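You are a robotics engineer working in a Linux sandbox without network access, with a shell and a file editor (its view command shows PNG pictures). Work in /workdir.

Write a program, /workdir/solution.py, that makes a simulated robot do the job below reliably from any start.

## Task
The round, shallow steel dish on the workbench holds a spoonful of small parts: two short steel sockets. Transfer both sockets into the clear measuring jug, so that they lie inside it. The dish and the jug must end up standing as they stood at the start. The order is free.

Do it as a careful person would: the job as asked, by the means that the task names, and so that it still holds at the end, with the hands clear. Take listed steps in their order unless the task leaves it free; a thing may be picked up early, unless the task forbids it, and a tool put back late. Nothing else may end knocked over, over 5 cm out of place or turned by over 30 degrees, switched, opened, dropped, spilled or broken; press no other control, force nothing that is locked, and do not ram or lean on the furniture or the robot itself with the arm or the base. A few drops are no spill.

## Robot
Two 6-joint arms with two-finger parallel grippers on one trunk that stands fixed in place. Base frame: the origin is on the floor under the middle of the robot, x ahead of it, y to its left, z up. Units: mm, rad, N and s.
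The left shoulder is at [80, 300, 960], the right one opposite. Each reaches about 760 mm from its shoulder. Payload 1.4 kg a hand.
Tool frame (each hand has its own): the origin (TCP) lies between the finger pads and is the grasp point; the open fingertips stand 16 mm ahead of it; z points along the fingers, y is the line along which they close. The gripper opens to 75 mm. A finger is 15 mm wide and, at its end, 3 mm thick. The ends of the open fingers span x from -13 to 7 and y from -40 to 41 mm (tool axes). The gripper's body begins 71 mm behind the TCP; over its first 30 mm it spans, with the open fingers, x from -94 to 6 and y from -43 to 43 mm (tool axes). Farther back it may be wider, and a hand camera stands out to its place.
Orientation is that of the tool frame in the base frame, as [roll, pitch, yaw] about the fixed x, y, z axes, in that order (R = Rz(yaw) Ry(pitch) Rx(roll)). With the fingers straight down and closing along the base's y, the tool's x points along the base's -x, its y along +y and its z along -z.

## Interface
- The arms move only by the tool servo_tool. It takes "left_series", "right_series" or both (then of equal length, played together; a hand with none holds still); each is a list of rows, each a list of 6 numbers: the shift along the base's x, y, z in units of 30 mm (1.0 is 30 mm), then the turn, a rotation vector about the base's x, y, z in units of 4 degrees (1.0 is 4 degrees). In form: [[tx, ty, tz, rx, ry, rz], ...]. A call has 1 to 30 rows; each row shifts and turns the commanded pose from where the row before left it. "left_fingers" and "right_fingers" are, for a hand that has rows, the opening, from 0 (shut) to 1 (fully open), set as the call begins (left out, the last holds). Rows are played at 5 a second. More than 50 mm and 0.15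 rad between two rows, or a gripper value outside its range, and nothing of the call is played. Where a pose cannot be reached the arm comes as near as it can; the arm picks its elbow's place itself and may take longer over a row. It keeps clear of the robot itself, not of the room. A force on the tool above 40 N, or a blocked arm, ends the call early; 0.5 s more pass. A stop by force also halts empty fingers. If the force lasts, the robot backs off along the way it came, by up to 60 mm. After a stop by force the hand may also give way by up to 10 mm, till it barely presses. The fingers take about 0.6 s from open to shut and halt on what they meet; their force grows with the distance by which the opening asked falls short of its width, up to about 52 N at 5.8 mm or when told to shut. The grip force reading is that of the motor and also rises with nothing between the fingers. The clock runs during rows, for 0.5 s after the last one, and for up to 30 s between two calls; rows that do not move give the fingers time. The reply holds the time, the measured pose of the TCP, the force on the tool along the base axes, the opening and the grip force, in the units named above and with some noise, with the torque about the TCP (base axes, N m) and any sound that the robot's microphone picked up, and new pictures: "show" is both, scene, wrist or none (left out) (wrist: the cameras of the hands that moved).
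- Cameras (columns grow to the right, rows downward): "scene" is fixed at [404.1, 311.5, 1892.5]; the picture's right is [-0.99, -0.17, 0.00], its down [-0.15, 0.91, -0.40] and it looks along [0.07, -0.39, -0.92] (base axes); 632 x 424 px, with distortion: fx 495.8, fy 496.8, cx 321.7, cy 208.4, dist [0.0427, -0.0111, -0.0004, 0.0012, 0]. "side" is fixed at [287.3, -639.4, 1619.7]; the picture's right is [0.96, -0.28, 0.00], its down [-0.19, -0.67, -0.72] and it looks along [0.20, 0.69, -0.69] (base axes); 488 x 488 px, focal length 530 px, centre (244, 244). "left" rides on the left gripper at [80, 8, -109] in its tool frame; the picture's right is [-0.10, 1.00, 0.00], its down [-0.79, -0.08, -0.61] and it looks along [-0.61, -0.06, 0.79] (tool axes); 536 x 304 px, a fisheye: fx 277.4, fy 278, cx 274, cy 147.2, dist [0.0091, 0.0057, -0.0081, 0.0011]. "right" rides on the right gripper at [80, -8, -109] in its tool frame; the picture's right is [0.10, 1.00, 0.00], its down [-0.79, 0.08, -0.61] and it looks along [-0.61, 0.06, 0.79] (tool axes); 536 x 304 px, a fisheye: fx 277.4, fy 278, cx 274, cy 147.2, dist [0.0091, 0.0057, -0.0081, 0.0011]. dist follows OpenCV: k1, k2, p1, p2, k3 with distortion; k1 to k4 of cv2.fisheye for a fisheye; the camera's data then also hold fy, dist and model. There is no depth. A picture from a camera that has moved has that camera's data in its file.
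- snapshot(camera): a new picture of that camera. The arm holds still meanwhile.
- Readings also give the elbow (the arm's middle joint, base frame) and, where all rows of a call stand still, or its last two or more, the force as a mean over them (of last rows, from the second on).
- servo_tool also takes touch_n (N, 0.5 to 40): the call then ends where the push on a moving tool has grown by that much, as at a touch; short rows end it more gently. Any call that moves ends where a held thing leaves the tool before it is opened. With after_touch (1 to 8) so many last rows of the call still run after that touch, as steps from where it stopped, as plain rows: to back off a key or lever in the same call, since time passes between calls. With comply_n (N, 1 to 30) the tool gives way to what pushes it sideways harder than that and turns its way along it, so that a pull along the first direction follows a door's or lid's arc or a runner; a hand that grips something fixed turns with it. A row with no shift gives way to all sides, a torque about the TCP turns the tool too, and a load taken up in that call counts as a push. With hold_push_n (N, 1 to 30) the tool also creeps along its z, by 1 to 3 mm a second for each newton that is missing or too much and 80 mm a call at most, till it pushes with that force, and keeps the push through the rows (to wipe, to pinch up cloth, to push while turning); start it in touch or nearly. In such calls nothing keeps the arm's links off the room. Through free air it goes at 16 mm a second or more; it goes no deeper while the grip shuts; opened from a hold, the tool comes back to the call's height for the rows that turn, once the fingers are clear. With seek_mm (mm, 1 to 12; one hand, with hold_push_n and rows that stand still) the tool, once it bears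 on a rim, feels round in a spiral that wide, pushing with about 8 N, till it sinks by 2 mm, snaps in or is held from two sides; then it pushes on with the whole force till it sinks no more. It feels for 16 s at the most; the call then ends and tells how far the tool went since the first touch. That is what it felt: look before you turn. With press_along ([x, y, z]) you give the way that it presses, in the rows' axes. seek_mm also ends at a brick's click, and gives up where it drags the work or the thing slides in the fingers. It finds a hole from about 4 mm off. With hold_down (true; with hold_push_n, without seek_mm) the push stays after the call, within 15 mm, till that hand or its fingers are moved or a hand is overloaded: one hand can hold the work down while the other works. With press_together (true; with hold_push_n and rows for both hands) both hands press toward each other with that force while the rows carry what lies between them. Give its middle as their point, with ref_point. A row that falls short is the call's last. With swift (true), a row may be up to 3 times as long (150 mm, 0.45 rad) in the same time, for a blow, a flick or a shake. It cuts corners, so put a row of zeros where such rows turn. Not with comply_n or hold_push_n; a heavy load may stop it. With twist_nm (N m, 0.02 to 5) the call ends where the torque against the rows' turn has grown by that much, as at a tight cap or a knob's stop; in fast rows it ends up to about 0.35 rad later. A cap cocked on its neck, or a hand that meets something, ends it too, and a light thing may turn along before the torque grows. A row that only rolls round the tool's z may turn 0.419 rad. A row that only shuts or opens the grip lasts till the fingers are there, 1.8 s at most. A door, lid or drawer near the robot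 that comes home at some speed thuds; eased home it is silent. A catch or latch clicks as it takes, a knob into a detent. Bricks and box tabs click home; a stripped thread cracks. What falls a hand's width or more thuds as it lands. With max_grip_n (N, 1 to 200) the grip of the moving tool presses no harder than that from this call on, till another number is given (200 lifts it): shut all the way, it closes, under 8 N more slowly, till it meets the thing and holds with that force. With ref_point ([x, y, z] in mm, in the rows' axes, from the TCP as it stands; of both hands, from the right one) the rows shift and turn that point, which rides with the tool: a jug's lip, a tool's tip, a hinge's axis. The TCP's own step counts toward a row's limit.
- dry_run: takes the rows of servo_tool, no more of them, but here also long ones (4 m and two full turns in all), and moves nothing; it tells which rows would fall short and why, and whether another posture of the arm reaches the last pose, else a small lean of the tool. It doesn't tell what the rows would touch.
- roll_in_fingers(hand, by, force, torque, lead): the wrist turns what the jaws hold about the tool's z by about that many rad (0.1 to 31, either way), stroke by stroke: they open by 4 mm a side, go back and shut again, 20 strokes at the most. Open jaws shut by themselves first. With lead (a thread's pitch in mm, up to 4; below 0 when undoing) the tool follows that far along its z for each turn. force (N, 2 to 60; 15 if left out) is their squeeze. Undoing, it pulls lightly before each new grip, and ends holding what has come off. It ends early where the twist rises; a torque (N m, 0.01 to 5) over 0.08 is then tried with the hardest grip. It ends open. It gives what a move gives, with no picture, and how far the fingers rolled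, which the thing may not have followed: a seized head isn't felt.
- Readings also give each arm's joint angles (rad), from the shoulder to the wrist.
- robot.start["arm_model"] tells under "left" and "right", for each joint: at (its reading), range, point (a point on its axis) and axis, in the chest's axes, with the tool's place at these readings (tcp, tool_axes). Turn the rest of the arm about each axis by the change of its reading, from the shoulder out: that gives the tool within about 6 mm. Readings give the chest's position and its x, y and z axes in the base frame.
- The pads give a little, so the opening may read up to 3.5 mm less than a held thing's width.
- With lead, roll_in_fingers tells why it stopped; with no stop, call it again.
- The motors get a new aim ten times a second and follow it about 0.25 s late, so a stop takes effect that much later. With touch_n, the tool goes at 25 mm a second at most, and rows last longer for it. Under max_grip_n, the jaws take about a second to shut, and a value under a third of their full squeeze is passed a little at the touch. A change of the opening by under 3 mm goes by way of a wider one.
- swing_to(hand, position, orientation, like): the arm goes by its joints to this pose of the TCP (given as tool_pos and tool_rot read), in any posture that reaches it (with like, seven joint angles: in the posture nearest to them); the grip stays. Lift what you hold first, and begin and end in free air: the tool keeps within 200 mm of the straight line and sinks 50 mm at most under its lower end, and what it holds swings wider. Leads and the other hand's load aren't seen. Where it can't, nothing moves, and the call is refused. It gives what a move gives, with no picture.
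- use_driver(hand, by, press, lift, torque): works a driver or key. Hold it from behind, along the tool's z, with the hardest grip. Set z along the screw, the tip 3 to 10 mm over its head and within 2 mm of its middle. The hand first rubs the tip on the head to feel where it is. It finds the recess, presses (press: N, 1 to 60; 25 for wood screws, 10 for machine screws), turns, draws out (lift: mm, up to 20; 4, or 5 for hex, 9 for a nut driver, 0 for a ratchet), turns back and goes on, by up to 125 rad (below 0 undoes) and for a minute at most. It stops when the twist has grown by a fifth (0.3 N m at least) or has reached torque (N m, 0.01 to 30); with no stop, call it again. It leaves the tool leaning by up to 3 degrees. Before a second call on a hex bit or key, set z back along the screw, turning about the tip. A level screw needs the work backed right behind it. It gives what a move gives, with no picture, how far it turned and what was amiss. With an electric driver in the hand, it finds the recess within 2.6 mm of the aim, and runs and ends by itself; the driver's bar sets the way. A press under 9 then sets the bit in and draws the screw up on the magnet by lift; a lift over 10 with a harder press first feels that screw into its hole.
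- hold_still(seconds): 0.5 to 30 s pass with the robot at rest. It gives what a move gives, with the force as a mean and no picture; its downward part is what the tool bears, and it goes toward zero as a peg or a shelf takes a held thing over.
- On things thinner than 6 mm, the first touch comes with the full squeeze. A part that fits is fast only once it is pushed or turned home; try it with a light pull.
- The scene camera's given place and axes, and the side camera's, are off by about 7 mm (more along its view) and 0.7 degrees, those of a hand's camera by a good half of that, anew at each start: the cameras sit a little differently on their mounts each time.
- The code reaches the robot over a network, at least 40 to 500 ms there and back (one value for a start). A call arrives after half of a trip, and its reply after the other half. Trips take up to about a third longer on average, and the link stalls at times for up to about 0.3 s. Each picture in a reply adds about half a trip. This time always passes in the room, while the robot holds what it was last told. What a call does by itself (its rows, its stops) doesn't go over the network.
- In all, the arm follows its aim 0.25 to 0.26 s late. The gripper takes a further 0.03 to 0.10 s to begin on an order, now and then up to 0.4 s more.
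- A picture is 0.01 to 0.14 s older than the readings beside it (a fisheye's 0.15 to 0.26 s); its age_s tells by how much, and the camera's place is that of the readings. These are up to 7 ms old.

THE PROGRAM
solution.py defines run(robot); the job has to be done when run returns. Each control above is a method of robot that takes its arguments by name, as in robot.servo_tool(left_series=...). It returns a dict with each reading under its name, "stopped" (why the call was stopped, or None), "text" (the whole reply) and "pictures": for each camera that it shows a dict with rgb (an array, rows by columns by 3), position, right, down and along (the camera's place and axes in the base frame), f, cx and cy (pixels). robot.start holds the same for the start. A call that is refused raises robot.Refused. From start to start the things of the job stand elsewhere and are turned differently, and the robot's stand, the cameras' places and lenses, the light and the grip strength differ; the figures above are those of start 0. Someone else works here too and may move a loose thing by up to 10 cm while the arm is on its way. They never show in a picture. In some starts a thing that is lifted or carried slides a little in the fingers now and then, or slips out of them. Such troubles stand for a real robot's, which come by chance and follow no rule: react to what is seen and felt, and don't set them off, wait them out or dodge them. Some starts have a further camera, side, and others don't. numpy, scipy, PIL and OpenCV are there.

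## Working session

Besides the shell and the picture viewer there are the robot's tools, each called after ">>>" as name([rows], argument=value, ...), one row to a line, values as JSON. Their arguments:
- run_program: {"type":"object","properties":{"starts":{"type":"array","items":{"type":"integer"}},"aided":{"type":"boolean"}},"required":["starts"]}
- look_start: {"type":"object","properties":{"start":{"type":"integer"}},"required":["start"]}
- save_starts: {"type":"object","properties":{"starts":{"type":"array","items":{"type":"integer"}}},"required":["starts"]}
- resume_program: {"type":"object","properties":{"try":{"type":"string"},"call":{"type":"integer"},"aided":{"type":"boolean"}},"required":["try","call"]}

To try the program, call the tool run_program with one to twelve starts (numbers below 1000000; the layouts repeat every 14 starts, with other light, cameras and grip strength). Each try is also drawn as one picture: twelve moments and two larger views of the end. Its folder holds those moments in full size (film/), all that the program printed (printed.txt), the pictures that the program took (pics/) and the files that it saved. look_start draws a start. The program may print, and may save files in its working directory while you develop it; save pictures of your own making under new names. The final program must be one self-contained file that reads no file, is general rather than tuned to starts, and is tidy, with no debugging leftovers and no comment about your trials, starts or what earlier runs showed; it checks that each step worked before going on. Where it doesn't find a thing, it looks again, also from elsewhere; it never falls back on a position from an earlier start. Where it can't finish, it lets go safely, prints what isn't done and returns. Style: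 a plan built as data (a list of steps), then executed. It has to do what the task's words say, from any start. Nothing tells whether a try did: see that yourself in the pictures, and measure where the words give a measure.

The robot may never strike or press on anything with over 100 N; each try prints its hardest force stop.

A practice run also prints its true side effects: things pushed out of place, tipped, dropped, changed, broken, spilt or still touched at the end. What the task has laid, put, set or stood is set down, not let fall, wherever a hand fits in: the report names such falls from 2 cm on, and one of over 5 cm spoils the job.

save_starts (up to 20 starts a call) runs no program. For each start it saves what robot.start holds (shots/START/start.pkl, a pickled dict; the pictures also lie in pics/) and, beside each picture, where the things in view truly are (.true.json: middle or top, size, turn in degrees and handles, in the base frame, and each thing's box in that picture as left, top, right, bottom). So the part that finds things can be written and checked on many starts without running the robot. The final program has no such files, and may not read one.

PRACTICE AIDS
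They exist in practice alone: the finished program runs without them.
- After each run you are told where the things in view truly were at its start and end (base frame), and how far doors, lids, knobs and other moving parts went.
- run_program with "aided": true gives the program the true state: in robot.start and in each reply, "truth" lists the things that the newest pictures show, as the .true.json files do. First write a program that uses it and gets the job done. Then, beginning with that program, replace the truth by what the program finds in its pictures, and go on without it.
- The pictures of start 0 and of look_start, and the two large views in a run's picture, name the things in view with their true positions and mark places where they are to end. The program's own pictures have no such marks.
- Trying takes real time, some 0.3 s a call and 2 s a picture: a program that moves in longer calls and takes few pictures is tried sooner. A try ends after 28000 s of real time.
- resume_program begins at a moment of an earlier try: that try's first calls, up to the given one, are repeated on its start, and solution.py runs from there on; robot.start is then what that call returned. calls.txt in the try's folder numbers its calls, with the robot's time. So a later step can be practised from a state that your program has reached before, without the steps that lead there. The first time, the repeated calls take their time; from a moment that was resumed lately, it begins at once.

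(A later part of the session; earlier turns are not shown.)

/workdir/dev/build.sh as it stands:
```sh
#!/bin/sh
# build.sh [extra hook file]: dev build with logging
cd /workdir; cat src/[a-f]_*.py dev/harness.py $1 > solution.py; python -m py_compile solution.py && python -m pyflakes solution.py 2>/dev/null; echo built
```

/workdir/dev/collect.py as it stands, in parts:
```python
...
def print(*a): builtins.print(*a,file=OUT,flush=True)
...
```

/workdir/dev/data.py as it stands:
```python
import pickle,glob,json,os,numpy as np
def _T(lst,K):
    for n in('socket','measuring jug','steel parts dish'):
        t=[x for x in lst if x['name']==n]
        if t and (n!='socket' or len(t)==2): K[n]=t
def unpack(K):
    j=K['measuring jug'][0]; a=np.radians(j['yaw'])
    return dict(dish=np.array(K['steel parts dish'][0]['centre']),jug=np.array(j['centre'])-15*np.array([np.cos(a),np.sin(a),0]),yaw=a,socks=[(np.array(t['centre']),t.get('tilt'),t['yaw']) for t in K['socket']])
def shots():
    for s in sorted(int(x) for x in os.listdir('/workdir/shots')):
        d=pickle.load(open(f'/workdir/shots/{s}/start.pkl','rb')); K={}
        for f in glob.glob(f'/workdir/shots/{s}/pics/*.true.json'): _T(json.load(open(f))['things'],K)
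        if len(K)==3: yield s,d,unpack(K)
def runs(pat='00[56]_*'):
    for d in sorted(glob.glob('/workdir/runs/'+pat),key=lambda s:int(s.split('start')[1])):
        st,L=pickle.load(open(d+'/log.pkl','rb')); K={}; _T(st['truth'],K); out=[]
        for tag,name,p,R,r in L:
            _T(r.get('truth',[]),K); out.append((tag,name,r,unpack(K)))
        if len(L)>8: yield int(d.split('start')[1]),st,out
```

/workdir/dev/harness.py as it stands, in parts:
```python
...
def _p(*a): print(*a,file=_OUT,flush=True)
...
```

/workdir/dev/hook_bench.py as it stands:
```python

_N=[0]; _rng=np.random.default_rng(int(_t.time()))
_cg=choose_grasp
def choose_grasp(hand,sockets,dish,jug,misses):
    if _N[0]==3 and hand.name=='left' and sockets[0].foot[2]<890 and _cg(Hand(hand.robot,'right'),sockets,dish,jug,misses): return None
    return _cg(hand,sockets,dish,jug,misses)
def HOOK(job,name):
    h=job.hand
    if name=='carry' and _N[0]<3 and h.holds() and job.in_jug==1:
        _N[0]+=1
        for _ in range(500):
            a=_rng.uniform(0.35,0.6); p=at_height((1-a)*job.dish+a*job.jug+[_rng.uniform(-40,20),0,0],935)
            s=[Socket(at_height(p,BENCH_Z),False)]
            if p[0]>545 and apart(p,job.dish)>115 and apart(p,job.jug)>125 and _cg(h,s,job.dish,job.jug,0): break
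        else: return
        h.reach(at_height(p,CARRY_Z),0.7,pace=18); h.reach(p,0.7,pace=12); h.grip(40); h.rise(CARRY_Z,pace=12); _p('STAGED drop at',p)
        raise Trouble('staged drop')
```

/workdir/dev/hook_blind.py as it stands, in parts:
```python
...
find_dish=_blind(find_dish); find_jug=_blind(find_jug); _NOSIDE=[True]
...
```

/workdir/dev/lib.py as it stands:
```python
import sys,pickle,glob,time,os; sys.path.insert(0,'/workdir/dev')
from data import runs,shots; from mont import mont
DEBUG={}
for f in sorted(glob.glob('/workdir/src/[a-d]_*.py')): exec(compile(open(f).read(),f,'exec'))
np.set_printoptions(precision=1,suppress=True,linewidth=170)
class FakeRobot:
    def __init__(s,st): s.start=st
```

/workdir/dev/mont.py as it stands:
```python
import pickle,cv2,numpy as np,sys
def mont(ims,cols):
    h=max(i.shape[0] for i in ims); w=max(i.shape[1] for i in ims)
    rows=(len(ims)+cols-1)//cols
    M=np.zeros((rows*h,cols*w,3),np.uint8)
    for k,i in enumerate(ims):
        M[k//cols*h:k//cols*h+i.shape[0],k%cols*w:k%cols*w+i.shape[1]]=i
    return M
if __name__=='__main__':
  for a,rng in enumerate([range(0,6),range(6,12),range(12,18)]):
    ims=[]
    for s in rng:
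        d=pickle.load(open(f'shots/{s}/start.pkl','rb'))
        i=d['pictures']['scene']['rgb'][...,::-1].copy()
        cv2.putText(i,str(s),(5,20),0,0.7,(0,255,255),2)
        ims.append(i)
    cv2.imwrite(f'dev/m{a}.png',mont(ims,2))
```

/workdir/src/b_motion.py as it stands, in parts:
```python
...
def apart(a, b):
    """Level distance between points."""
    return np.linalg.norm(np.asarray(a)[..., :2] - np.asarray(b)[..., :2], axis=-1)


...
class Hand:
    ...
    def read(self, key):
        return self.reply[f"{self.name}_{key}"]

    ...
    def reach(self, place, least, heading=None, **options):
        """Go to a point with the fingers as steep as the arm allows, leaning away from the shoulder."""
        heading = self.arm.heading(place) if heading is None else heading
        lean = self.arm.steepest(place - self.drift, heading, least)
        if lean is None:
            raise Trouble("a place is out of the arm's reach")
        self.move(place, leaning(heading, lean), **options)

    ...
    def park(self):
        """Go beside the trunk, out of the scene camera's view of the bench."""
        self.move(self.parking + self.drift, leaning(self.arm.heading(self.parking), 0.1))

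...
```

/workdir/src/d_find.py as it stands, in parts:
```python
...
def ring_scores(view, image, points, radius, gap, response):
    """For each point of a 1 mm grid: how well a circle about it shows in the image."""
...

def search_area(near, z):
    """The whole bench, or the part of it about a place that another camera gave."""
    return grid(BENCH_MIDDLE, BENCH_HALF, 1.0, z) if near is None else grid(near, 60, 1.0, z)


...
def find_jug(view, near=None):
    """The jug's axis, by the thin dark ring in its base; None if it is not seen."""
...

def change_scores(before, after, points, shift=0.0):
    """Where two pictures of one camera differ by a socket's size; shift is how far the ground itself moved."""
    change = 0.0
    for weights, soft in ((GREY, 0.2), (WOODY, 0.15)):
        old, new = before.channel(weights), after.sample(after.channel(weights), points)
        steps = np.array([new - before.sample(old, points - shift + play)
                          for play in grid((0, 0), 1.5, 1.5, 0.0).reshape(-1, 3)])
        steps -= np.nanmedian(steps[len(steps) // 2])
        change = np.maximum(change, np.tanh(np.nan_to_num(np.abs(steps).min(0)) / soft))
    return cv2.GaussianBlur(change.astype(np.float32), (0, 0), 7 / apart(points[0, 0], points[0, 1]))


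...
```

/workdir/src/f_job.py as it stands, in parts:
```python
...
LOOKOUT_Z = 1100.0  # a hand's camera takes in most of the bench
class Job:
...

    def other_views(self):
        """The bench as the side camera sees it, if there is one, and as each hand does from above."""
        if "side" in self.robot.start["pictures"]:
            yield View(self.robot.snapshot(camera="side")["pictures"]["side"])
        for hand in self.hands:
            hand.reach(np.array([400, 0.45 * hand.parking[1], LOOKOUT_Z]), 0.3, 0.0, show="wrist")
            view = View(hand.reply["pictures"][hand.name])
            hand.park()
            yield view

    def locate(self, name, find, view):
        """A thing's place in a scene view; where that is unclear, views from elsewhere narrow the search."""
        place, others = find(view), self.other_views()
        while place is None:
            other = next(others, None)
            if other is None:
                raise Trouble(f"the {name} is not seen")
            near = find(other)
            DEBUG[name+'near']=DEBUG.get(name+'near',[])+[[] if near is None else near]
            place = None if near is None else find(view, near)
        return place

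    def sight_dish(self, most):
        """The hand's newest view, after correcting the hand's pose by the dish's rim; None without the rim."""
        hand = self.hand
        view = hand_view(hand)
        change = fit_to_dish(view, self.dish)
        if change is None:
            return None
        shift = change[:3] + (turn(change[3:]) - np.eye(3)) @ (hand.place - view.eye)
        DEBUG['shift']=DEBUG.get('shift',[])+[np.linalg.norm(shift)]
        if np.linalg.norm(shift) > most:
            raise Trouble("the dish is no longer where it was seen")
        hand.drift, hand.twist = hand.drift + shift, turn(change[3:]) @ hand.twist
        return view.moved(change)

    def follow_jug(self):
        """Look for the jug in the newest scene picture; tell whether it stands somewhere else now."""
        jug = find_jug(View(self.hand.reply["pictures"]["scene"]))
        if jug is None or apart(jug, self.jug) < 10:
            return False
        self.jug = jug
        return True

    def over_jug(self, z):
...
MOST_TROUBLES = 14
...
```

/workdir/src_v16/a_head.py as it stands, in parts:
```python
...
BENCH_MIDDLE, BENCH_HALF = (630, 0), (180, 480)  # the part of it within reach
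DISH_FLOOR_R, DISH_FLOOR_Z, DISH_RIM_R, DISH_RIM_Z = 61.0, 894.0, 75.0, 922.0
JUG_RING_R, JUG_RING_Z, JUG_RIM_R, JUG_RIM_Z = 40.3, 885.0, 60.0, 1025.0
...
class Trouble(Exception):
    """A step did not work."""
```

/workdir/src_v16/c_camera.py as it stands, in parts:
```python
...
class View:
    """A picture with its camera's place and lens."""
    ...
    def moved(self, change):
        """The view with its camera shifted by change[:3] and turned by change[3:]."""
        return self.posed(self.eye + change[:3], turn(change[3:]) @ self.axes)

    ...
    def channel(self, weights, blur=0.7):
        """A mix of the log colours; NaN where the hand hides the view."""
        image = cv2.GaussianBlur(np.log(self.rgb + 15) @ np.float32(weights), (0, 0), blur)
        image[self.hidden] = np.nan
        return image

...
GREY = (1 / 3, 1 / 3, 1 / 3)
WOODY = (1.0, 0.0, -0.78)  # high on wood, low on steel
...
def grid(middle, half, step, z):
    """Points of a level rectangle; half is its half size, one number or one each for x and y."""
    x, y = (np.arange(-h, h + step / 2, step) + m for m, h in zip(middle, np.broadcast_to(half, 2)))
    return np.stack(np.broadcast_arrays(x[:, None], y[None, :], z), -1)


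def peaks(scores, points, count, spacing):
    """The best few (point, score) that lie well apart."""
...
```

>>> run_program(starts=[65,66,67,68], aided=true)

```text
start 65: the program ran to its end; ended at 422 s after 148 calls; force stops 0; side effects: none; picture: runs/018_start65/film.png
truly, at the start (base frame, mm): socket middle [610.0, 192.0, 908.0], turned -180.0 degrees; measuring jug middle [612.0, -13.0, 952.0], turned 20.0 degrees; socket middle [610.0, 242.0, 908.0], turned -180.0 degrees; steel parts dish middle [620.0, 217.0, 901.0], turned 180.0 degrees; vernier caliper middle [645.0, 500.0, 882.0], turned -90.0 degrees; caliper slide middle [655.0, 566.0, 884.0], slid to 20.0 (shut 0.0, open 150.0); parts scale tare button middle [840.0, 315.0, 899.0], slid to -0.0 (shut 0.0, open 2.0); middle workbench drawer middle [745.0, -50.0, 755.0], slid to 0.0 (shut 0.0, open 565.0)
truly, at the end (base frame, mm): socket middle [610.0, 192.0, 908.0], turned -180.0 degrees; measuring jug middle [612.0, -13.0, 952.0], turned 20.0 degrees; socket middle [610.0, 242.0, 908.0], turned -180.0 degrees; vernier caliper middle [645.0, 500.0, 882.0], turned -90.0 degrees; caliper slide middle [655.0, 566.0, 884.0], slid to 20.0 (shut 0.0, open 150.0); steel parts dish middle [620.0, 217.0, 901.0], turned 180.0 degrees
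truly, parts that move: caliper slide slides from 0 (shut) to 150 (open) mm: 20 at the start, 20 to 20 on the way, 20 at the end; parts scale tare button slides from 0 (shut) to 2 (open) mm: -0 at the start, -0 to -0 on the way, -0 at the end; middle workbench drawer slides from 0 (shut) to 565 (open) mm: 0 at the start, 0 to 0 on the way, 0 at the end
survey: the jug is not seen
survey: the jug is not seen
survey: the jug is not seen
survey: the jug is not seen
survey: the jug is not seen
survey: the jug is not seen
survey: the jug is not seen
survey: the jug is not seen
survey: the jug is not seen
survey: the jug is not seen
survey: the jug is not seen
survey: the jug is not seen
survey: the jug is not seen
survey: the jug is not seen
Not done: find the dish and the jug; pick up the first socket; put the first socket into the jug; pick up the second socket; put the second socket into the jug.

start 66: the program ran to its end; ended at 337 s after 130 calls; force stops 0; side effects: none; picture: runs/018_start66/film.png
truly, at the start (base frame, mm): socket middle [640.0, 95.0, 908.0], turned -180.0 degrees; measuring jug middle [616.0, -163.0, 952.0], turned 102.0 degrees; socket middle [640.0, 145.0, 908.0], turned -180.0 degrees; vernier caliper middle [645.0, 450.0, 882.0], turned -90.0 degrees; steel parts dish middle [650.0, 120.0, 901.0], turned 180.0 degrees; caliper slide middle [655.0, 516.0, 884.0], slid to 20.0 (shut 0.0, open 150.0); middle workbench drawer middle [745.0, -100.0, 755.0], slid to 0.0 (shut 0.0, open 565.0); left workbench drawer middle [745.0, 505.0, 755.0], slid to 0.0 (shut 0.0, open 565.0); parts scale tare button middle [840.0, 265.0, 899.0], slid to -0.0 (shut 0.0, open 2.0)
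truly, at the end (base frame, mm): socket middle [640.0, 95.0, 908.0], turned -180.0 degrees; measuring jug middle [616.0, -163.0, 952.0], turned 102.0 degrees; socket middle [640.0, 145.0, 908.0], turned -180.0 degrees; caliper slide middle [655.0, 516.0, 884.0], slid to 20.0 (shut 0.0, open 150.0); vernier caliper middle [645.0, 450.0, 882.0], turned -90.0 degrees
truly, parts that move: caliper slide slides from 0 (shut) to 150 (open) mm: 20 at the start, 20 to 20 on the way, 20 at the end; middle workbench drawer slides from 0 (shut) to 565 (open) mm: 0 at the start, 0 to 0 on the way, 0 at the end; left workbench drawer slides from 0 (shut) to 565 (open) mm: 0 at the start, 0 to 0 on the way, 0 at the end; parts scale tare button slides from 0 (shut) to 2 (open) mm: -0 at the start, -0 to -0 on the way, -0 at the end
survey: the jug is not seen
survey: the jug is not seen
survey: the jug is not seen
survey: the jug is not seen
survey: the jug is not seen
survey: the jug is not seen
survey: the jug is not seen
survey: the jug is not seen
survey: the jug is not seen
survey: the jug is not seen
survey: the jug is not seen
survey: the jug is not seen
survey: the jug is not seen
survey: the jug is not seen
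Not done: find the dish and the jug; pick up the first socket; put the first socket into the jug; pick up the second socket; put the second socket into the jug.

start 67: the program ran to its end; ended at 344 s after 130 calls; force stops 0; side effects: none; picture: runs/018_start67/film.png
truly, at the start (base frame, mm): socket middle [610.0, 186.0, 908.0], turned -180.0 degrees; measuring jug middle [565.0, -49.0, 952.0], turned 18.0 degrees; socket middle [610.0, 236.0, 908.0], turned -180.0 degrees; steel parts dish middle [620.0, 211.0, 901.0], turned 180.0 degrees; vernier caliper middle [645.0, 500.0, 882.0], turned -90.0 degrees; caliper slide middle [655.0, 566.0, 884.0], slid to 20.0 (shut 0.0, open 150.0); parts scale tare button middle [840.0, 315.0, 899.0], slid to -0.0 (shut 0.0, open 2.0); middle workbench drawer middle [745.0, -50.0, 755.0], slid to 0.0 (shut 0.0, open 565.0)
truly, at the end (base frame, mm): socket middle [610.0, 186.0, 908.0], turned -180.0 degrees; measuring jug middle [565.0, -49.0, 952.0], turned 18.0 degrees; socket middle [610.0, 236.0, 908.0], turned -180.0 degrees; vernier caliper middle [645.0, 500.0, 882.0], turned -90.0 degrees; caliper slide middle [655.0, 566.0, 884.0], slid to 20.0 (shut 0.0, open 150.0); steel parts dish middle [620.0, 211.0, 901.0], turned 180.0 degrees
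truly, parts that move: caliper slide slides from 0 (shut) to 150 (open) mm: 20 at the start, 20 to 20 on the way, 20 at the end; parts scale tare button slides from 0 (shut) to 2 (open) mm: -0 at the start, -0 to -0 on the way, -0 at the end; middle workbench drawer slides from 0 (shut) to 565 (open) mm: 0 at the start, 0 to 0 on the way, 0 at the end
survey: the jug is not seen
survey: the jug is not seen
survey: the jug is not seen
survey: the jug is not seen
survey: the jug is not seen
survey: the jug is not seen
survey: the jug is not seen
survey: the jug is not seen
survey: the jug is not seen
survey: the jug is not seen
survey: the jug is not seen
survey: the jug is not seen
survey: the jug is not seen
survey: the jug is not seen
Not done: find the dish and the jug; pick up the first socket; put the first socket into the jug; pick up the second socket; put the second socket into the jug.

start 68: the program ran to its end; ended at 394 s after 147 calls; force stops 0; side effects: none; picture: runs/018_start68/film.png
truly, at the start (base frame, mm): socket middle [610.0, 190.0, 908.0], turned -180.0 degrees; measuring jug middle [575.0, -148.0, 952.0], turned -96.0 degrees; socket middle [610.0, 240.0, 908.0], turned -180.0 degrees; steel parts dish middle [620.0, 215.0, 901.0], turned 180.0 degrees; vernier caliper middle [645.0, 600.0, 882.0], turned -90.0 degrees; batch card middle [826.0, 220.0, 881.0], turned -85.0 degrees; middle workbench drawer middle [745.0, 50.0, 755.0], slid to 0.0 (shut 0.0, open 565.0); right workbench drawer middle [745.0, -555.0, 755.0], slid to 0.0 (shut 0.0, open 565.0); caliper slide middle [655.0, 666.0, 884.0], slid to 20.0 (shut 0.0, open 150.0)
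truly, at the end (base frame, mm): socket middle [610.0, 190.0, 908.0], turned -180.0 degrees; measuring jug middle [575.0, -148.0, 952.0], turned -96.0 degrees; socket middle [610.0, 240.0, 908.0], turned -180.0 degrees; steel parts dish middle [620.0, 215.0, 901.0], turned 180.0 degrees; vernier caliper middle [645.0, 600.0, 882.0], turned -90.0 degrees
truly, parts that move: middle workbench drawer slides from 0 (shut) to 565 (open) mm: 0 at the start, 0 to 0 on the way, 0 at the end; right workbench drawer slides from 0 (shut) to 565 (open) mm: 0 at the start, 0 to 0 on the way, 0 at the end; caliper slide slides from 0 (shut) to 150 (open) mm: 20 at the start, 20 to 20 on the way, 20 at the end
survey: the jug is not seen
survey: the jug is not seen
survey: the jug is not seen
survey: the jug is not seen
survey: the jug is not seen
survey: the jug is not seen
survey: the jug is not seen
survey: the jug is not seen
survey: the jug is not seen
survey: the jug is not seen
survey: the jug is not seen
survey: the jug is not seen
survey: the dish is not seen
survey: the jug is not seen
Not done: find the dish and the jug; pick up the first socket; put the first socket into the jug; pick up the second socket; put the second socket into the jug.
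```

```bash
cd /workdir; for s in 65 66 67 68; do grep "^survey" runs/018_start$s/trace.txt | head -2 | cut -c1-250; done; python - <<'E'
import cv2,glob,sys; sys.path.insert(0,'dev')
from mont import mont
ims=[]
for s in (65,66,67,68):
    fs=sorted(glob.glob(f'runs/018_start{s}/lookout*.png'),key=lambda f:int(f.split('lookout')[1][:-4]))
    ims+= [cv2.imread(f) for f in fs[:3]]
cv2.imwrite('dev/c.png',mont(ims,3))
E
```

```text
survey {'dish': [0.83, 0.2], 'dishnear': [[], [], [647.0, 208.0, 922.0]], 'short': 0.0, 'jug': -0.03, 'jugnear': [[], [], []]} drift [0. 0. 0.]
survey {'dish': [0.83, 0.2], 'dishnear': [[], [], [647.0, 209.0, 922.0]], 'short': 0.0, 'jug': -0.03, 'jugnear': [[], [], []]} drift [0. 0. 0.]
survey {'dish': [0.92, 0.25], 'dishnear': [[], [660.0, 128.0, 922.0]], 'short': 0.0, 'jug': 0.0, 'jugnear': [[], [], []]} drift [0. 0. 0.]
survey {'dish': [0.92, 0.23], 'dishnear': [[], [660.0, 128.0, 922.0]], 'short': 0.0, 'jug': -0.01, 'jugnear': [[], [], []]} drift [0. 0. 0.]
survey {'dish': [0.95, 0.21], 'dishnear': [[], [652.0, 251.0, 922.0]], 'short': 0.0, 'jug': 0.4, 'jugnear': [[], [], []]} drift [0. 0. 0.]
survey {'dish': [0.95, 0.2], 'dishnear': [[], [652.0, 250.0, 922.0]], 'short': 0.0, 'jug': 0.43, 'jugnear': [[], [], []]} drift [0. 0. 0.]
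survey {'dish': [0.95, 0.19], 'dishnear': [[], [], [654.0, 209.0, 922.0]], 'short': 0.0, 'jug': 0.02, 'jugnear': [[], [], []]} drift [0. 0. 0.]
survey {'dish': [0.95, 0.19], 'dishnear': [[], [], [653.0, 206.0, 922.0]], 'short': 0.0, 'jug': 0.08, 'jugnear': [[], [], []]} drift [0. 0. 0.]
```

View /workdir/dev/c.png

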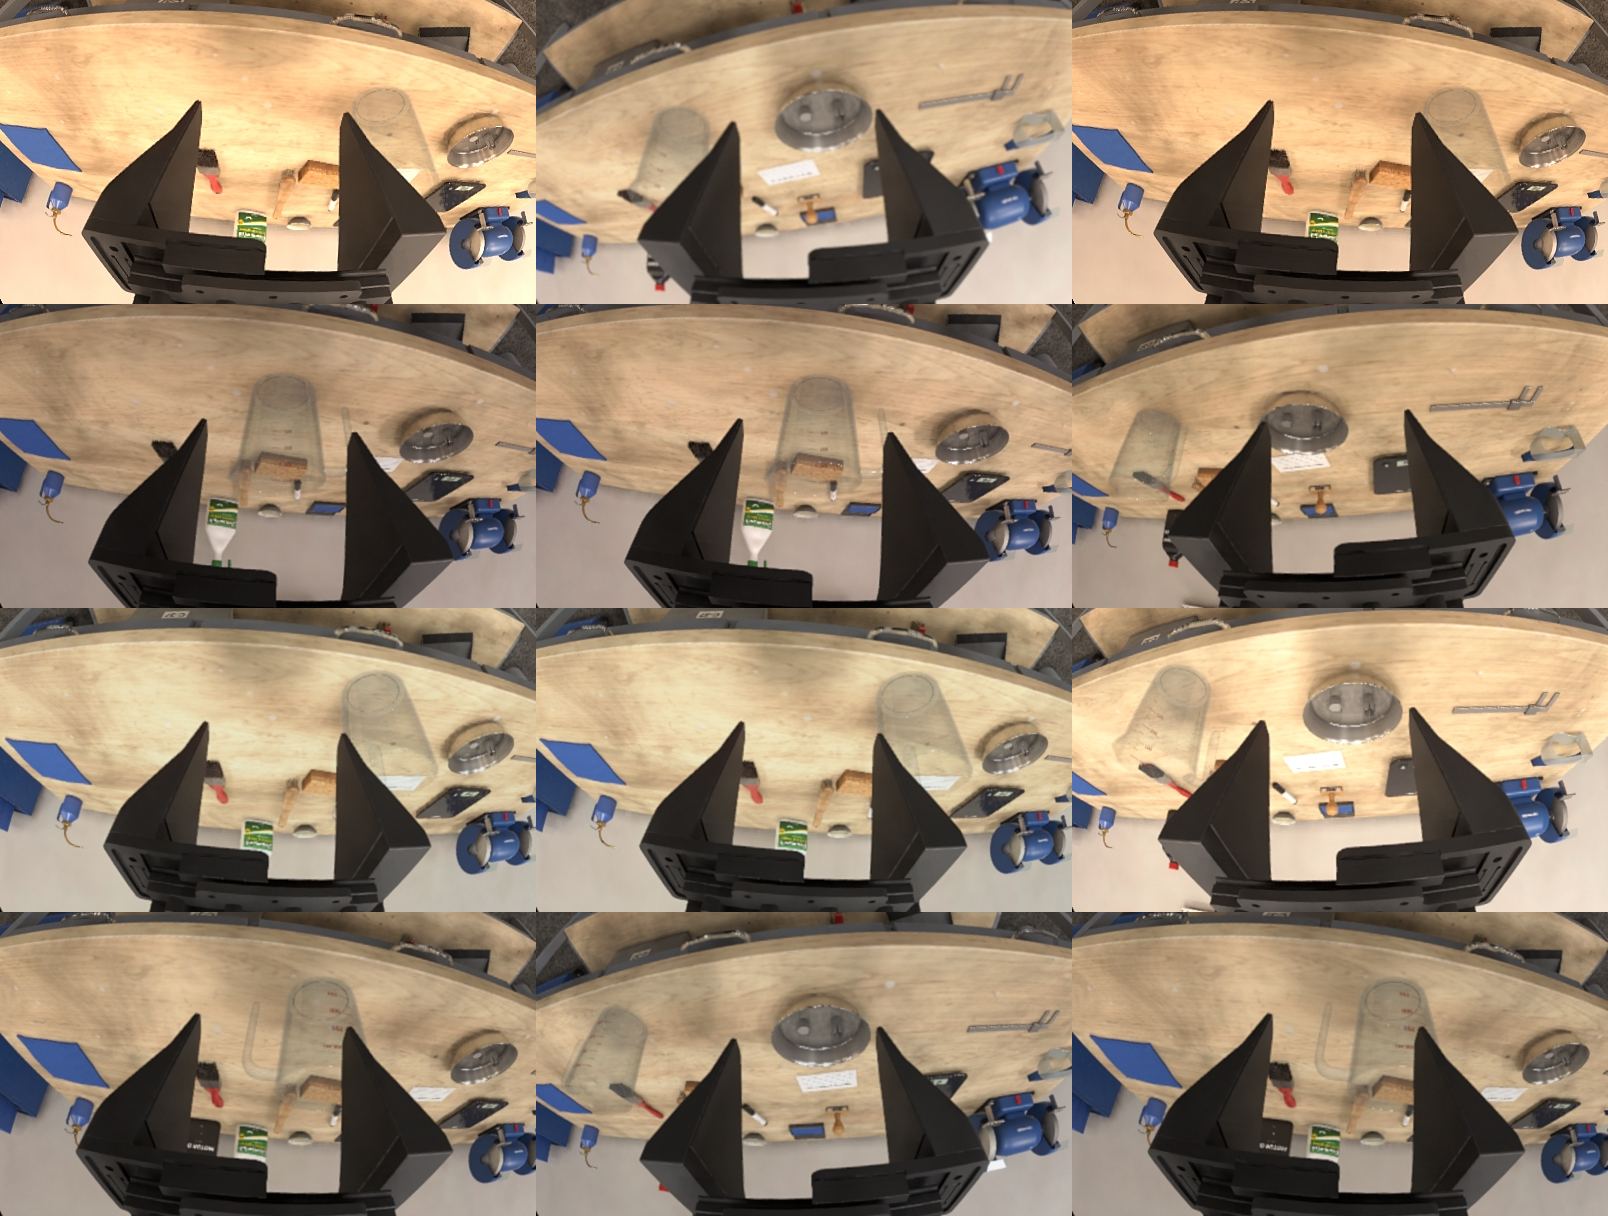

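```bash
cd /workdir; cat > dev/b4.py <<'E'
import sys; sys.path.insert(0,'/workdir/dev')
from lib import *
from data import _T,unpack
for d in sorted(glob.glob('/workdir/runs/018_*')):
    st,log=pickle.load(open(d+'/log.pkl','rb')); K={}; _T(st['truth'],K); T=unpack(K); seen=set()
    for e in log:
        if e[1]=='scene' or e[1] in seen or e[1] not in e[4].get('pictures',{}): continue
        seen.add(e[1]); v=View(e[4]['pictures'][e[1]]); out=[]
        for t in np.arange(-0.12,0.121,0.03):
            w=v.moved(np.r_[0,0,0,t*v.axes[:,0]]); a=find_dish(w); b=find_jug(w)
            out.append('%.2f/%s %.2f/%s'%(DEBUG['dish'][0],'-' if a is None else int(apart(a,T['dish'])),DEBUG['jug'],'-' if b is None else int(apart(b,T['jug']))))
        print(d[-2:],e[1][0],' | '.join(out))
E
python dev/b4.py
```

```text
65 r 0.45/183 0.07/- | 0.45/144 0.07/- | 0.45/109 0.09/- | 0.51/77 0.11/- | 0.53/- 0.10/- | 0.63/31 0.11/- | 0.84/2 0.29/- | 0.65/24 0.10/- | 0.48/- -0.00/-
65 l 0.39/- -0.03/- | 0.41/- -0.02/- | 0.51/64 -0.03/- | 0.60/44 -0.03/- | 0.65/28 -0.03/- | 0.74/15 -0.01/- | 0.72/12 -0.03/- | 0.55/34 0.01/- | 0.52/59 0.02/-
66 r 0.45/126 0.06/- | 0.48/- 0.07/- | 0.52/- -0.00/- | 0.72/39 0.13/- | 0.86/12 0.02/- | 0.72/16 -0.02/- | 0.56/150 -0.00/- | 0.58/103 0.03/- | 0.49/- -0.01/-
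66 l 0.41/- 0.02/- | 0.47/64 -0.02/- | 0.48/41 -0.02/- | 0.72/25 -0.01/- | 0.71/8 0.00/- | 0.51/20 -0.03/- | 0.49/59 0.00/- | 0.41/- 0.02/- | 0.46/- -0.01/-
67 r 0.46/182 0.05/- | 0.48/140 0.09/- | 0.53/108 0.10/- | 0.54/78 0.15/- | 0.60/51 0.17/- | 0.77/28 0.60/12 | 0.85/7 0.09/- | 0.58/- 0.02/- | 0.67/139 -0.01/-
67 l 0.54/67 0.09/- | 0.56/47 0.12/- | 0.55/29 0.17/- | 0.75/19 0.35/- | 0.89/11 0.40/- | 0.64/25 0.03/- | 0.46/- -0.01/- | 0.38/- 0.08/- | 0.44/- 0.19/-
68 r 0.44/- 0.02/- | 0.44/- -0.02/- | 0.40/- 0.03/- | 0.49/104 -0.01/- | 0.49/- 0.06/- | 0.62/50 0.33/- | 0.71/26 0.48/15 | 0.84/13 0.11/- | 0.59/- -0.01/-
68 l 0.34/- -0.00/- | 0.60/91 0.03/- | 0.54/71 0.05/- | 0.55/52 0.03/- | 0.55/34 0.04/- | 0.85/20 0.20/- | 0.92/6 -0.02/- | 0.70/19 -0.02/- | 0.55/- 0.03/-
```

```bash
cd /workdir; cat > dev/b5.py <<'E'
import sys; sys.path.insert(0,'/workdir/dev')
from lib import *
from data import _T,unpack
def fj(view,gap,soft,half=False):
    points = search_area(None, JUG_RING_Z)
    scores = ring_scores(view, view.channel(GREY, 0.3), points, JUG_RING_R, gap, lambda i,o,u: np.tanh(((np.minimum(i,u) if not half else (i+u)/2) - o) / soft))
    return peaks(scores, points, 2, 50)
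for d in sorted(glob.glob('/workdir/runs/018_*')):
    st,log=pickle.load(open(d+'/log.pkl','rb')); K={}; _T(st['truth'],K); T=unpack(K); seen=set()
    for e in log:
        if e[1]=='scene' or e[1] in seen or e[1] not in e[4].get('pictures',{}): continue
        seen.add(e[1]); v=View(e[4]['pictures'][e[1]]); out=[]
        for gap,soft,half in ((2.5,0.04,0),(4,0.04,0),(4,0.02,0),(3.5,0.03,1)):
            R=[(fj(v.moved(np.r_[0,0,0,t*v.axes[:,0]]),gap,soft,half),t) for t in np.arange(-0.1,0.101,0.02)]
            (a,b),t=max(R,key=lambda r:r[0][0][1])
            out.append('%.2f(%.2f) t%.2f e%d'%(a[1],max(r[0][1][1] for r in R),t,apart(a[0],T['jug'])))
        print(d[-2:],e[1][0],' | '.join(out))
E
time python dev/b5.py
```

```text
65 r 0.45(0.06) t0.04 e1 | 0.61(0.11) t0.06 e11 | 0.73(0.13) t0.06 e11 | 0.82(0.51) t0.04 e1
65 l 0.01(-0.01) t0.10 e170 | 0.15(0.03) t0.10 e7 | 0.18(0.03) t0.10 e7 | 0.50(0.45) t-0.04 e252
66 r 0.36(0.00) t-0.02 e6 | 0.47(0.06) t-0.02 e6 | 0.54(0.07) t-0.02 e6 | 0.73(0.49) t-0.02 e6
66 l 0.01(-0.02) t-0.04 e38 | 0.14(0.07) t0.00 e3 | 0.18(0.12) t0.00 e2 | 0.54(0.48) t-0.04 e321
67 r 0.54(0.01) t0.04 e7 | 0.71(0.06) t0.04 e7 | 0.77(0.05) t0.04 e7 | 0.83(0.51) t0.04 e7
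67 l 0.45(0.01) t-0.02 e12 | 0.64(0.08) t-0.02 e12 | 0.72(0.09) t-0.02 e12 | 0.79(0.46) t0.00 e17
68 r 0.48(0.02) t0.04 e9 | 0.73(0.07) t0.06 e16 | 0.84(0.08) t0.06 e16 | 0.89(0.50) t0.06 e16
68 l 0.21(-0.02) t0.04 e6 | 0.35(0.08) t0.04 e6 | 0.46(0.09) t0.04 e6 | 0.60(0.42) t0.04 e6
real	1m13.119s
user	1m9.327s
sys	0m5.953s
```

```bash
cd /workdir; python - <<'E'
def sub(path,old,new):
    s=open(path).read(); assert s.count(old)==1,(path,old,s.count(old)); open(path,'w').write(s.replace(old,new))
p='src/d_find.py'
s=open(p).read()
a=s.index("def search_area("); b=s.index("def change_scores(")
s=s[:a]+'''Sighting = namedtuple("Sighting", "score place")
CLEAR, FAINT = 0.45, 0.25  # scores of a sighting


def search_area(near, z):
    """The whole bench, or the part of it about a place that another camera gave."""
    return grid(BENCH_MIDDLE, BENCH_HALF, 1.0, z) if near is None else grid(near, 35, 1.0, z)


def find_dish(view, near=None):
    """The dish's middle, by the step from steel to wood at its rim."""
    def best(points, weights):
        scores = ring_scores(view, view.channel(weights, 0.3), points, DISH_RIM_R, 3.5,
                             lambda inner, on, outer: np.tanh((outer - inner) / 0.11))
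        return peaks(scores, points, 2, 40)

    (middle, score), (_, rival) = best(search_area(near, DISH_RIM_Z), (1.0, 0.0, -0.6))
    DEBUG['dish']=(score,rival)
    return Sighting(score * (score > rival + 0.08), best(grid(middle, 22, 1.0, DISH_RIM_Z), WOODY)[0][0])


def find_jug(view, near=None):
    """The jug's axis, by the thin dark ring in its base."""
    points = search_area(near, JUG_RING_Z)
    scores = ring_scores(view, view.channel(GREY, 0.3), points, JUG_RING_R, 4.0 if view.fisheye else 2.5,
                         lambda inner, on, outer: np.tanh((np.minimum(inner, outer) - on) / 0.04))
    middle, score = peaks(scores, points, 1, 0)[0]
    DEBUG['jug']=score
    return Sighting(score, middle)


'''+s[b:]
open(p,'w').write(s)
p='src/f_job.py'
s=open(p).read()
a=s.index("    def other_views("); b=s.index("    def sight_dish(")
s=s[:a]+'''    def other_views(self):
        """The bench from the side camera, if there is one, then from each raised hand at its likely tilts."""
        if "side" in self.robot.start["pictures"]:
            yield [View(self.robot.snapshot(camera="side")["pictures"]["side"])]
        for hand in self.hands:
            hand.reach(np.array([400, 0.4 * hand.parking[1], LOOKOUT_Z]), 0.3, 0.0, show="wrist")
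            view = View(hand.reply["pictures"][hand.name])
            hand.park()
            yield [view.moved(np.r_[0, 0, 0, tilt * view.axes[:, 0]]) for tilt in np.linspace(-0.1, 0.1, 11)]

    def locate(self, name, find, view):
        """A thing's place in a scene view; where that is unclear, it is looked for from elsewhere."""
        seen = find(view)
        if seen.score > CLEAR:
            return seen.place
        for views in self.other_views():
            rough = max(map(find, views), key=lambda sighting: sighting.score)
            DEBUG[name+'near']=DEBUG.get(name+'near',[])+[rough]
            if rough.score > CLEAR:
                seen = find(view, rough.place)
                return seen.place if seen.score > FAINT else rough.place
        raise Trouble(f"the {name} is not seen")

'''+s[b:]
open(p,'w').write(s)
sub(p,'''        jug = find_jug(View(self.hand.reply["pictures"]["scene"]))
        if jug is None or apart(jug, self.jug) < 10:
            return False
        self.jug = jug
        return True
''','''        seen = find_jug(View(self.hand.reply["pictures"]["scene"]))
        if seen.score < CLEAR or apart(seen.place, self.jug) < 10:
            return False
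        self.jug = seen.place
        return True
''')
E
cat > dev/hook_blind.py <<'E'

def _blind(f):
    def g(view,near=None):
        t=f(view,near)
        if near is None and not view.fisheye and view.dist.any(): 
            _p('   true',f.__name__,t); return t._replace(score=0)
        if near is None and not view.fisheye and _NOSIDE[0]: return t._replace(score=0)
        return t
    return g
find_dish=_blind(find_dish); find_jug=_blind(find_jug); _NOSIDE=[True]; MOST_TROUBLES=4
def HOOK(job,name):
    if name=='confirm': _NOSIDE[0]=job.in_jug==1
E
sh dev/build.sh dev/hook_blind.py
```

```text
built
```

>>> run_program(starts=[65,66,69,70], aided=true)

```text
start 65: the program ran to its end; ended at 247 s after 80 calls; force stops 0; side effects: none; picture: runs/019_start65/film.png
truly, at the start (base frame, mm): socket middle [610.0, 192.0, 908.0], turned -180.0 degrees; measuring jug middle [612.0, -13.0, 952.0], turned 20.0 degrees; socket middle [610.0, 242.0, 908.0], turned -180.0 degrees; steel parts dish middle [620.0, 217.0, 901.0], turned 180.0 degrees; vernier caliper middle [645.0, 500.0, 882.0], turned -90.0 degrees; caliper slide middle [655.0, 566.0, 884.0], slid to 20.0 (shut 0.0, open 150.0); parts scale tare button middle [840.0, 315.0, 899.0], slid to -0.0 (shut 0.0, open 2.0); middle workbench drawer middle [745.0, -50.0, 755.0], slid to 0.0 (shut 0.0, open 565.0)
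truly, at the end (base frame, mm): socket middle [627.0, -8.0, 895.0], turned 109.0 degrees; measuring jug middle [611.0, -13.0, 952.0], turned 19.0 degrees; socket middle [567.0, -18.0, 894.0], turned 80.0 degrees; vernier caliper middle [645.0, 500.0, 882.0], turned -90.0 degrees; caliper slide middle [655.0, 566.0, 884.0], slid to 20.0 (shut 0.0, open 150.0); steel parts dish middle [620.0, 217.0, 901.0], turned -180.0 degrees
truly, parts that move: caliper slide slides from 0 (shut) to 150 (open) mm: 20 at the start, 20 to 20 on the way, 20 at the end; parts scale tare button slides from 0 (shut) to 2 (open) mm: -0 at the start, -0 to -0 on the way, -0 at the end; middle workbench drawer slides from 0 (shut) to 565 (open) mm: 0 at the start, 0 to 0 on the way, 0 at the end; left workbench drawer slides from 0 (shut) to 565 (open) mm: 0 at the start, 0 to 0 on the way, 0 at the end
survey: the jug is not seen
confirm: the jug is not seen
survey: the jug is not seen
survey: the jug is not seen
Not done: pick up the second socket; put the second socket into the jug.

start 66: the program ran to its end; ended at 231 s after 80 calls; force stops 0; side effects: none; picture: runs/019_start66/film.png
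truly, at the start (base frame, mm): socket middle [640.0, 95.0, 908.0], turned -180.0 degrees; measuring jug middle [616.0, -163.0, 952.0], turned 102.0 degrees; socket middle [640.0, 145.0, 908.0], turned -180.0 degrees; vernier caliper middle [645.0, 450.0, 882.0], turned -90.0 degrees; steel parts dish middle [650.0, 120.0, 901.0], turned 180.0 degrees; caliper slide middle [655.0, 516.0, 884.0], slid to 20.0 (shut 0.0, open 150.0); middle workbench drawer middle [745.0, -100.0, 755.0], slid to 0.0 (shut 0.0, open 565.0); left workbench drawer middle [745.0, 505.0, 755.0], slid to 0.0 (shut 0.0, open 565.0); parts scale tare button middle [840.0, 265.0, 899.0], slid to -0.0 (shut 0.0, open 2.0)
truly, at the end (base frame, mm): socket middle [605.0, -152.0, 895.0], turned -175.0 degrees; measuring jug middle [616.0, -162.0, 952.0], turned 102.0 degrees; socket middle [623.0, -202.0, 894.0], turned -151.0 degrees; caliper slide middle [655.0, 516.0, 884.0], slid to 20.0 (shut 0.0, open 150.0); vernier caliper middle [645.0, 450.0, 882.0], turned -90.0 degrees
truly, parts that move: caliper slide slides from 0 (shut) to 150 (open) mm: 20 at the start, 20 to 20 on the way, 20 at the end; middle workbench drawer slides from 0 (shut) to 565 (open) mm: 0 at the start, 0 to 0 on the way, 0 at the end; left workbench drawer slides from 0 (shut) to 565 (open) mm: 0 at the start, 0 to 0 on the way, 0 at the end; parts scale tare button slides from 0 (shut) to 2 (open) mm: -0 at the start, -0 to -0 on the way, -0 at the end
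survey: the jug is not seen
close_in: a socket is no longer where it was seen
confirm: the jug is not seen
survey: the jug is not seen
Not done: pick up the second socket; put the second socket into the jug.

start 69: the program ran to its end; ended at 140 s after 40 calls; force stops 0; side effects: none; picture: runs/019_start69/film.png
truly, at the start (base frame, mm): socket middle [671.0, 145.0, 908.0], turned -180.0 degrees; measuring jug middle [683.0, -118.0, 952.0], turned -95.0 degrees; socket middle [671.0, 195.0, 908.0], turned -180.0 degrees; steel parts dish middle [681.0, 170.0, 901.0], turned 180.0 degrees; vernier caliper middle [645.0, 500.0, 882.0], turned -90.0 degrees; caliper slide middle [655.0, 566.0, 884.0], slid to 20.0 (shut 0.0, open 150.0); parts scale tare button middle [840.0, 315.0, 899.0], slid to -0.0 (shut 0.0, open 2.0); middle workbench drawer middle [745.0, -50.0, 755.0], slid to 0.0 (shut 0.0, open 565.0)
truly, at the end (base frame, mm): socket middle [671.0, 145.0, 908.0], turned -180.0 degrees; measuring jug middle [683.0, -118.0, 952.0], turned -95.0 degrees; socket middle [671.0, 195.0, 908.0], turned -180.0 degrees; vernier caliper middle [645.0, 500.0, 882.0], turned -90.0 degrees; caliper slide middle [655.0, 566.0, 884.0], slid to 20.0 (shut 0.0, open 150.0)
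truly, parts that move: caliper slide slides from 0 (shut) to 150 (open) mm: 20 at the start, 20 to 20 on the way, 20 at the end; parts scale tare button slides from 0 (shut) to 2 (open) mm: -0 at the start, -0 to -0 on the way, -0 at the end; middle workbench drawer slides from 0 (shut) to 565 (open) mm: 0 at the start, 0 to 0 on the way, 0 at the end
survey: the jug is not seen
survey: the jug is not seen
survey: the jug is not seen
survey: the jug is not seen
Not done: find the dish and the jug; pick up the first socket; put the first socket into the jug; pick up the second socket; put the second socket into the jug.

start 70: the program ran to its end; ended at 262 s after 84 calls; force stops 0; side effects: none; picture: runs/019_start70/film.png
truly, at the start (base frame, mm): socket middle [550.0, 195.0, 908.0], turned -180.0 degrees; measuring jug middle [582.0, -155.0, 952.0], turned -44.0 degrees; socket middle [550.0, 245.0, 908.0], turned -180.0 degrees; steel parts dish middle [560.0, 220.0, 901.0], turned 180.0 degrees; vernier caliper middle [645.0, 550.0, 882.0], turned -90.0 degrees; caliper slide middle [655.0, 616.0, 884.0], slid to 20.0 (shut 0.0, open 150.0); oiling brush middle [826.0, -310.0, 888.0], turned -175.0 degrees; sanding block middle [766.0, -50.0, 895.0], turned -100.0 degrees; batch card middle [826.0, 170.0, 881.0], turned -85.0 degrees; parts scale tare button middle [840.0, 365.0, 899.0], slid to -0.0 (shut 0.0, open 2.0)
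truly, at the end (base frame, mm): socket middle [553.0, -142.0, 895.0], turned 174.0 degrees; measuring jug middle [581.0, -155.0, 952.0], turned -44.0 degrees; socket middle [566.0, -110.0, 894.0], turned -81.0 degrees; steel parts dish middle [560.0, 220.0, 901.0], turned 180.0 degrees; vernier caliper middle [645.0, 550.0, 882.0], turned -90.0 degrees; caliper slide middle [655.0, 616.0, 884.0], slid to 20.0 (shut 0.0, open 150.0)
truly, parts that move: caliper slide slides from 0 (shut) to 150 (open) mm: 20 at the start, 20 to 20 on the way, 20 at the end; parts scale tare button slides from 0 (shut) to 2 (open) mm: -0 at the start, -0 to -0 on the way, -0 at the end; middle workbench drawer slides from 0 (shut) to 565 (open) mm: 0 at the start, 0 to 0 on the way, 0 at the end; left workbench drawer slides from 0 (shut) to 565 (open) mm: 0 at the start, 0 to 0 on the way, 0 at the end
close_in: a socket is no longer where it was seen
confirm: the jug is not seen
survey: the jug is not seen
survey: the jug is not seen
Not done: pick up the second socket; put the second socket into the jug.
```

```bash
cd /workdir; for s in 65 66 69 70; do echo $s; grep -E "^(survey|confirm)|   dish" runs/019_start$s/trace.txt | cut -c1-420 | sed 's/, 922.0//g; s/, 885.0//g'; done
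```

```text
65
survey {'dish': [0.83, 0.13], 'dishnear': [[0.0, [614.0, 205.0]], [0.85, [621.0, 221.0]]], 'short': 0.01, 'jug': 0.18, 'jugnear': [[0.0, [596.0, -27.0]], [0.43, [600.0, -16.0]], [0.18, [594.0, -28.0]]]} drift [0. 0. 0.]
   dish None jug None in 0
survey {'dish': [0.84, 0.12], 'dishnear': [[0.0, [614.0, 205.0]], [0.88, [619.0, 219.0]]], 'short': 0.01, 'jug': 1.0, 'jugnear': [[0.0, [596.0, -27.0]], [0.62, [587.0, -20.0]]]} drift [0. 0. 0.]
   dish [623. 220. 922.] jug [602. -14. 885.] in 0
confirm {'dish': [0.83, 0.11], 'dishnear': [[0.72, [614.0, 205.0]]], 'jug': 0.86, 'jugnear': [[0.64, [595.0, -27.0]]], 'change': 0.76} drift [-2.6  0.3 -6.9]
   dish [623. 221. 922.] jug [601. -14. 885.] in 1
confirm {'dish': [0.83, 0.12], 'dishnear': [[0.0, [614.0, 205.0]], [0.85, [619.0, 219.0]]], 'short': 0.01, 'jug': 0.0, 'jugnear': [[0.0, [595.0, -26.0]], [0.19, [599.0, -15.0]], [0.1, [658.0, 230.0]]]} drift [ 0.6  5.6 -7.5]
   dish [623. 221. 922.] jug [601. -14. 885.] in 1
survey {'dish': [0.83, 0.12], 'dishnear': [[0.0, [614.0, 205.0]], [0.85, [620.0, 220.0]]], 'short': 0.01, 'jug': 0.04, 'jugnear': [[0.0, [595.0, -26.0]], [0.24, [598.0, -14.0]], [0.12, [673.0, 232.0]]]} drift [ 0.6  5.6 -7.5]
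   dish [623. 221. 922.] jug [601. -14. 885.] in 1
survey {'dish': [0.83, 0.13], 'dishnear': [[0.0, [614.0, 205.0]], [0.85, [620.0, 219.0]]], 'short': 0.01, 'jug': -0.0, 'jugnear': [[0.0, [595.0, -26.0]], [0.31, [598.0, -15.0]], [0.15, [658.0, 230.0]]]} drift [ 0.6  5.6 -7.5]
   dish [623. 221. 922.] jug [601. -14. 885.] in 1
66
survey {'dish': [0.92, 0.18], 'dishnear': [[0.0, [656.0, 129.0]], [0.87, [659.0, 127.0]]], 'short': 0.01, 'jug': 0.07, 'jugnear': [[0.0, [621.0, -165.0]], [0.37, [624.0, -176.0]], [0.25, [621.0, -183.0]]]} drift [0. 0. 0.]
   dish None jug None in 0
survey {'dish': [0.92, 0.18], 'dishnear': [[0.0, [656.0, 129.0]], [0.86, [660.0, 127.0]]], 'short': 0.01, 'jug': 0.99, 'jugnear': [[0.0, [621.0, -165.0]], [0.55, [624.0, -175.0]]]} drift [0. 0. 0.]
   dish [643. 124. 922.] jug [ 613. -171.  885.] in 0
confirm {'dish': [0.92, 0.15], 'dishnear': [[0.91, [656.0, 129.0]]], 'jug': 0.97, 'jugnear': [[0.62, [621.0, -164.0]]], 'change': 0.68} drift [-7.3  5.6 -1.9]
   dish [643. 123. 922.] jug [ 612. -171.  885.] in 1
survey {'dish': [0.92, 0.12], 'dishnear': [[0.92, [656.0, 129.0]]], 'jug': 0.96, 'jugnear': [[0.61, [621.0, -165.0]]]} drift [-8.6  2.1 -2.3]
   dish [643. 124. 922.] jug [ 612. -171.  885.] in 1
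confirm {'dish': [0.92, 0.12], 'dishnear': [[0.0, [656.0, 129.0]], [0.86, [659.0, 127.0]]], 'short': 0.01, 'jug': 0.04, 'jugnear': [[0.0, [621.0, -165.0]], [0.12, [624.0, -174.0]], [0.14, [635.0, -194.0]]]} drift [-7.3  5.8 -2.1]
   dish [643. 124. 922.] jug [ 612. -171.  885.] in 1
survey {'dish': [0.92, 0.11], 'dishnear': [[0.0, [656.0, 129.0]], [0.86, [658.0, 126.0]]], 'short': 0.01, 'jug': 0.05, 'jugnear': [[0.0, [621.0, -165.0]], [0.11, [624.0, -175.0]], [0.09, [686.0, 77.0]]]} drift [-7.3  5.8 -2.1]
   dish [643. 124. 922.] jug [ 612. -171.  885.] in 1
69
survey {'dish': [0.85, 0.22], 'dishnear': [[0.0, [681.0, 169.0]], [0.77, [688.0, 155.0]]], 'short': 0.01, 'jug': 0.08, 'jugnear': [[0.0, [683.0, -109.0]], [0.28, [687.0, -115.0]], [0.26, [695.0, -92.0]]]} drift [0. 0. 0.]
   dish None jug None in 0
survey {'dish': [0.85, 0.22], 'dishnear': [[0.0, [681.0, 169.0]], [0.77, [688.0, 155.0]]], 'short': 0.01, 'jug': 0.08, 'jugnear': [[0.0, [683.0, -109.0]], [0.19, [687.0, -114.0]], [0.22, [696.0, -93.0]]]} drift [0. 0. 0.]
   dish None jug None in 0
survey {'dish': [0.84, 0.13], 'dishnear': [[0.0, [682.0, 168.0]], [0.78, [706.0, 167.0]]], 'short': 0.01, 'jug': 0.06, 'jugnear': [[0.0, [683.0, -109.0]], [0.25, [687.0, -116.0]], [0.19, [678.0, -84.0]]]} drift [0. 0. 0.]
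   dish None jug None in 0
survey {'dish': [0.85, 0.12], 'dishnear': [[0.0, [681.0, 169.0]], [0.79, [707.0, 167.0]]], 'short': 0.01, 'jug': 0.03, 'jugnear': [[0.0, [683.0, -109.0]], [0.32, [688.0, -115.0]], [0.2, [679.0, -84.0]]]} drift [0. 0. 0.]
   dish None jug None in 0
70
survey {'dish': [0.75, 0.13], 'dishnear': [[0.0, [588.0, 205.0]], [0.68, [569.0, 235.0]]], 'short': 0.01, 'jug': 0.96, 'jugnear': [[0.0, [574.0, -148.0]], [0.67, [568.0, -137.0]]]} drift [0. 0. 0.]
   dish [568. 210. 922.] jug [ 577. -151.  885.] in 0
survey {'dish': [0.74, 0.13], 'dishnear': [[0.0, [588.0, 205.0]], [0.7, [569.0, 234.0]]], 'short': 0.01, 'jug': 0.96, 'jugnear': [[0.0, [574.0, -148.0]], [0.68, [568.0, -136.0]]]} drift [ 7.7 -9.8  1.5]
   dish [568. 210. 922.] jug [ 577. -151.  885.] in 0
confirm {'dish': [0.75, 0.16], 'dishnear': [[0.6, [588.0, 201.0]]], 'jug': 0.9, 'jugnear': [[0.95, [573.0, -148.0]]], 'change': 0.72} drift [ 7.9 -7.5  1.1]
   dish [568. 210. 922.] jug [ 577. -151.  885.] in 1
confirm {'dish': [0.74, 0.11], 'dishnear': [[0.0, [577.0, 211.0]], [0.65, [569.0, 235.0]]], 'short': 0.01, 'jug': 0.04, 'jugnear': [[0.0, [573.0, -148.0]], [0.38, [567.0, -137.0]], [0.11, [572.0, -136.0]]]} drift [  7.7 -10.2   0.5]
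   dish [568. 210. 922.] jug [ 577. -151.  885.] in 1
survey {'dish': [0.74, 0.11], 'dishnear': [[0.0, [587.0, 206.0]], [0.68, [568.0, 234.0]]], 'short': 0.01, 'jug': 0.1, 'jugnear': [[0.0, [573.0, -148.0]], [0.37, [567.0, -137.0]], [0.12, [541.0, 251.0]]]} drift [  7.7 -10.2   0.5]
   dish [568. 210. 922.] jug [ 577. -151.  885.] in 1
survey {'dish': [0.73, 0.11], 'dishnear': [[0.0, [588.0, 204.0]], [0.69, [568.0, 234.0]]], 'short': 0.01, 'jug': 0.13, 'jugnear': [[0.0, [573.0, -148.0]], [0.39, [567.0, -137.0]], [0.2, [593.0, -153.0]]]} drift [  7.7 -10.2   0.5]
   dish [568. 210. 922.] jug [ 577. -151.  885.] in 1
```

```bash
cd /workdir; python - <<'E'
def sub(path,old,new):
    s=open(path).read(); assert s.count(old)==1,(path,old,s.count(old)); open(path,'w').write(s.replace(old,new))
sub('src/f_job.py','''            DEBUG[name+'near']=DEBUG.get(name+'near',[])+[rough]
            if rough.score > CLEAR:
                seen = find(view, rough.place)
                return seen.place if seen.score > FAINT else rough.place
''','''            DEBUG[name+'near']=DEBUG.get(name+'near',[])+[rough]
            seen = find(view, rough.place)
            if min(rough.score, seen.score) > FAINT:
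                return seen.place
            if rough.score > CLEAR:
                return rough.place
''')
sub('src/d_find.py','CLEAR, FAINT = 0.45, 0.25','CLEAR, FAINT = 0.45, 0.2')
E
sh dev/build.sh dev/hook_bench.py
```

```text
built
```

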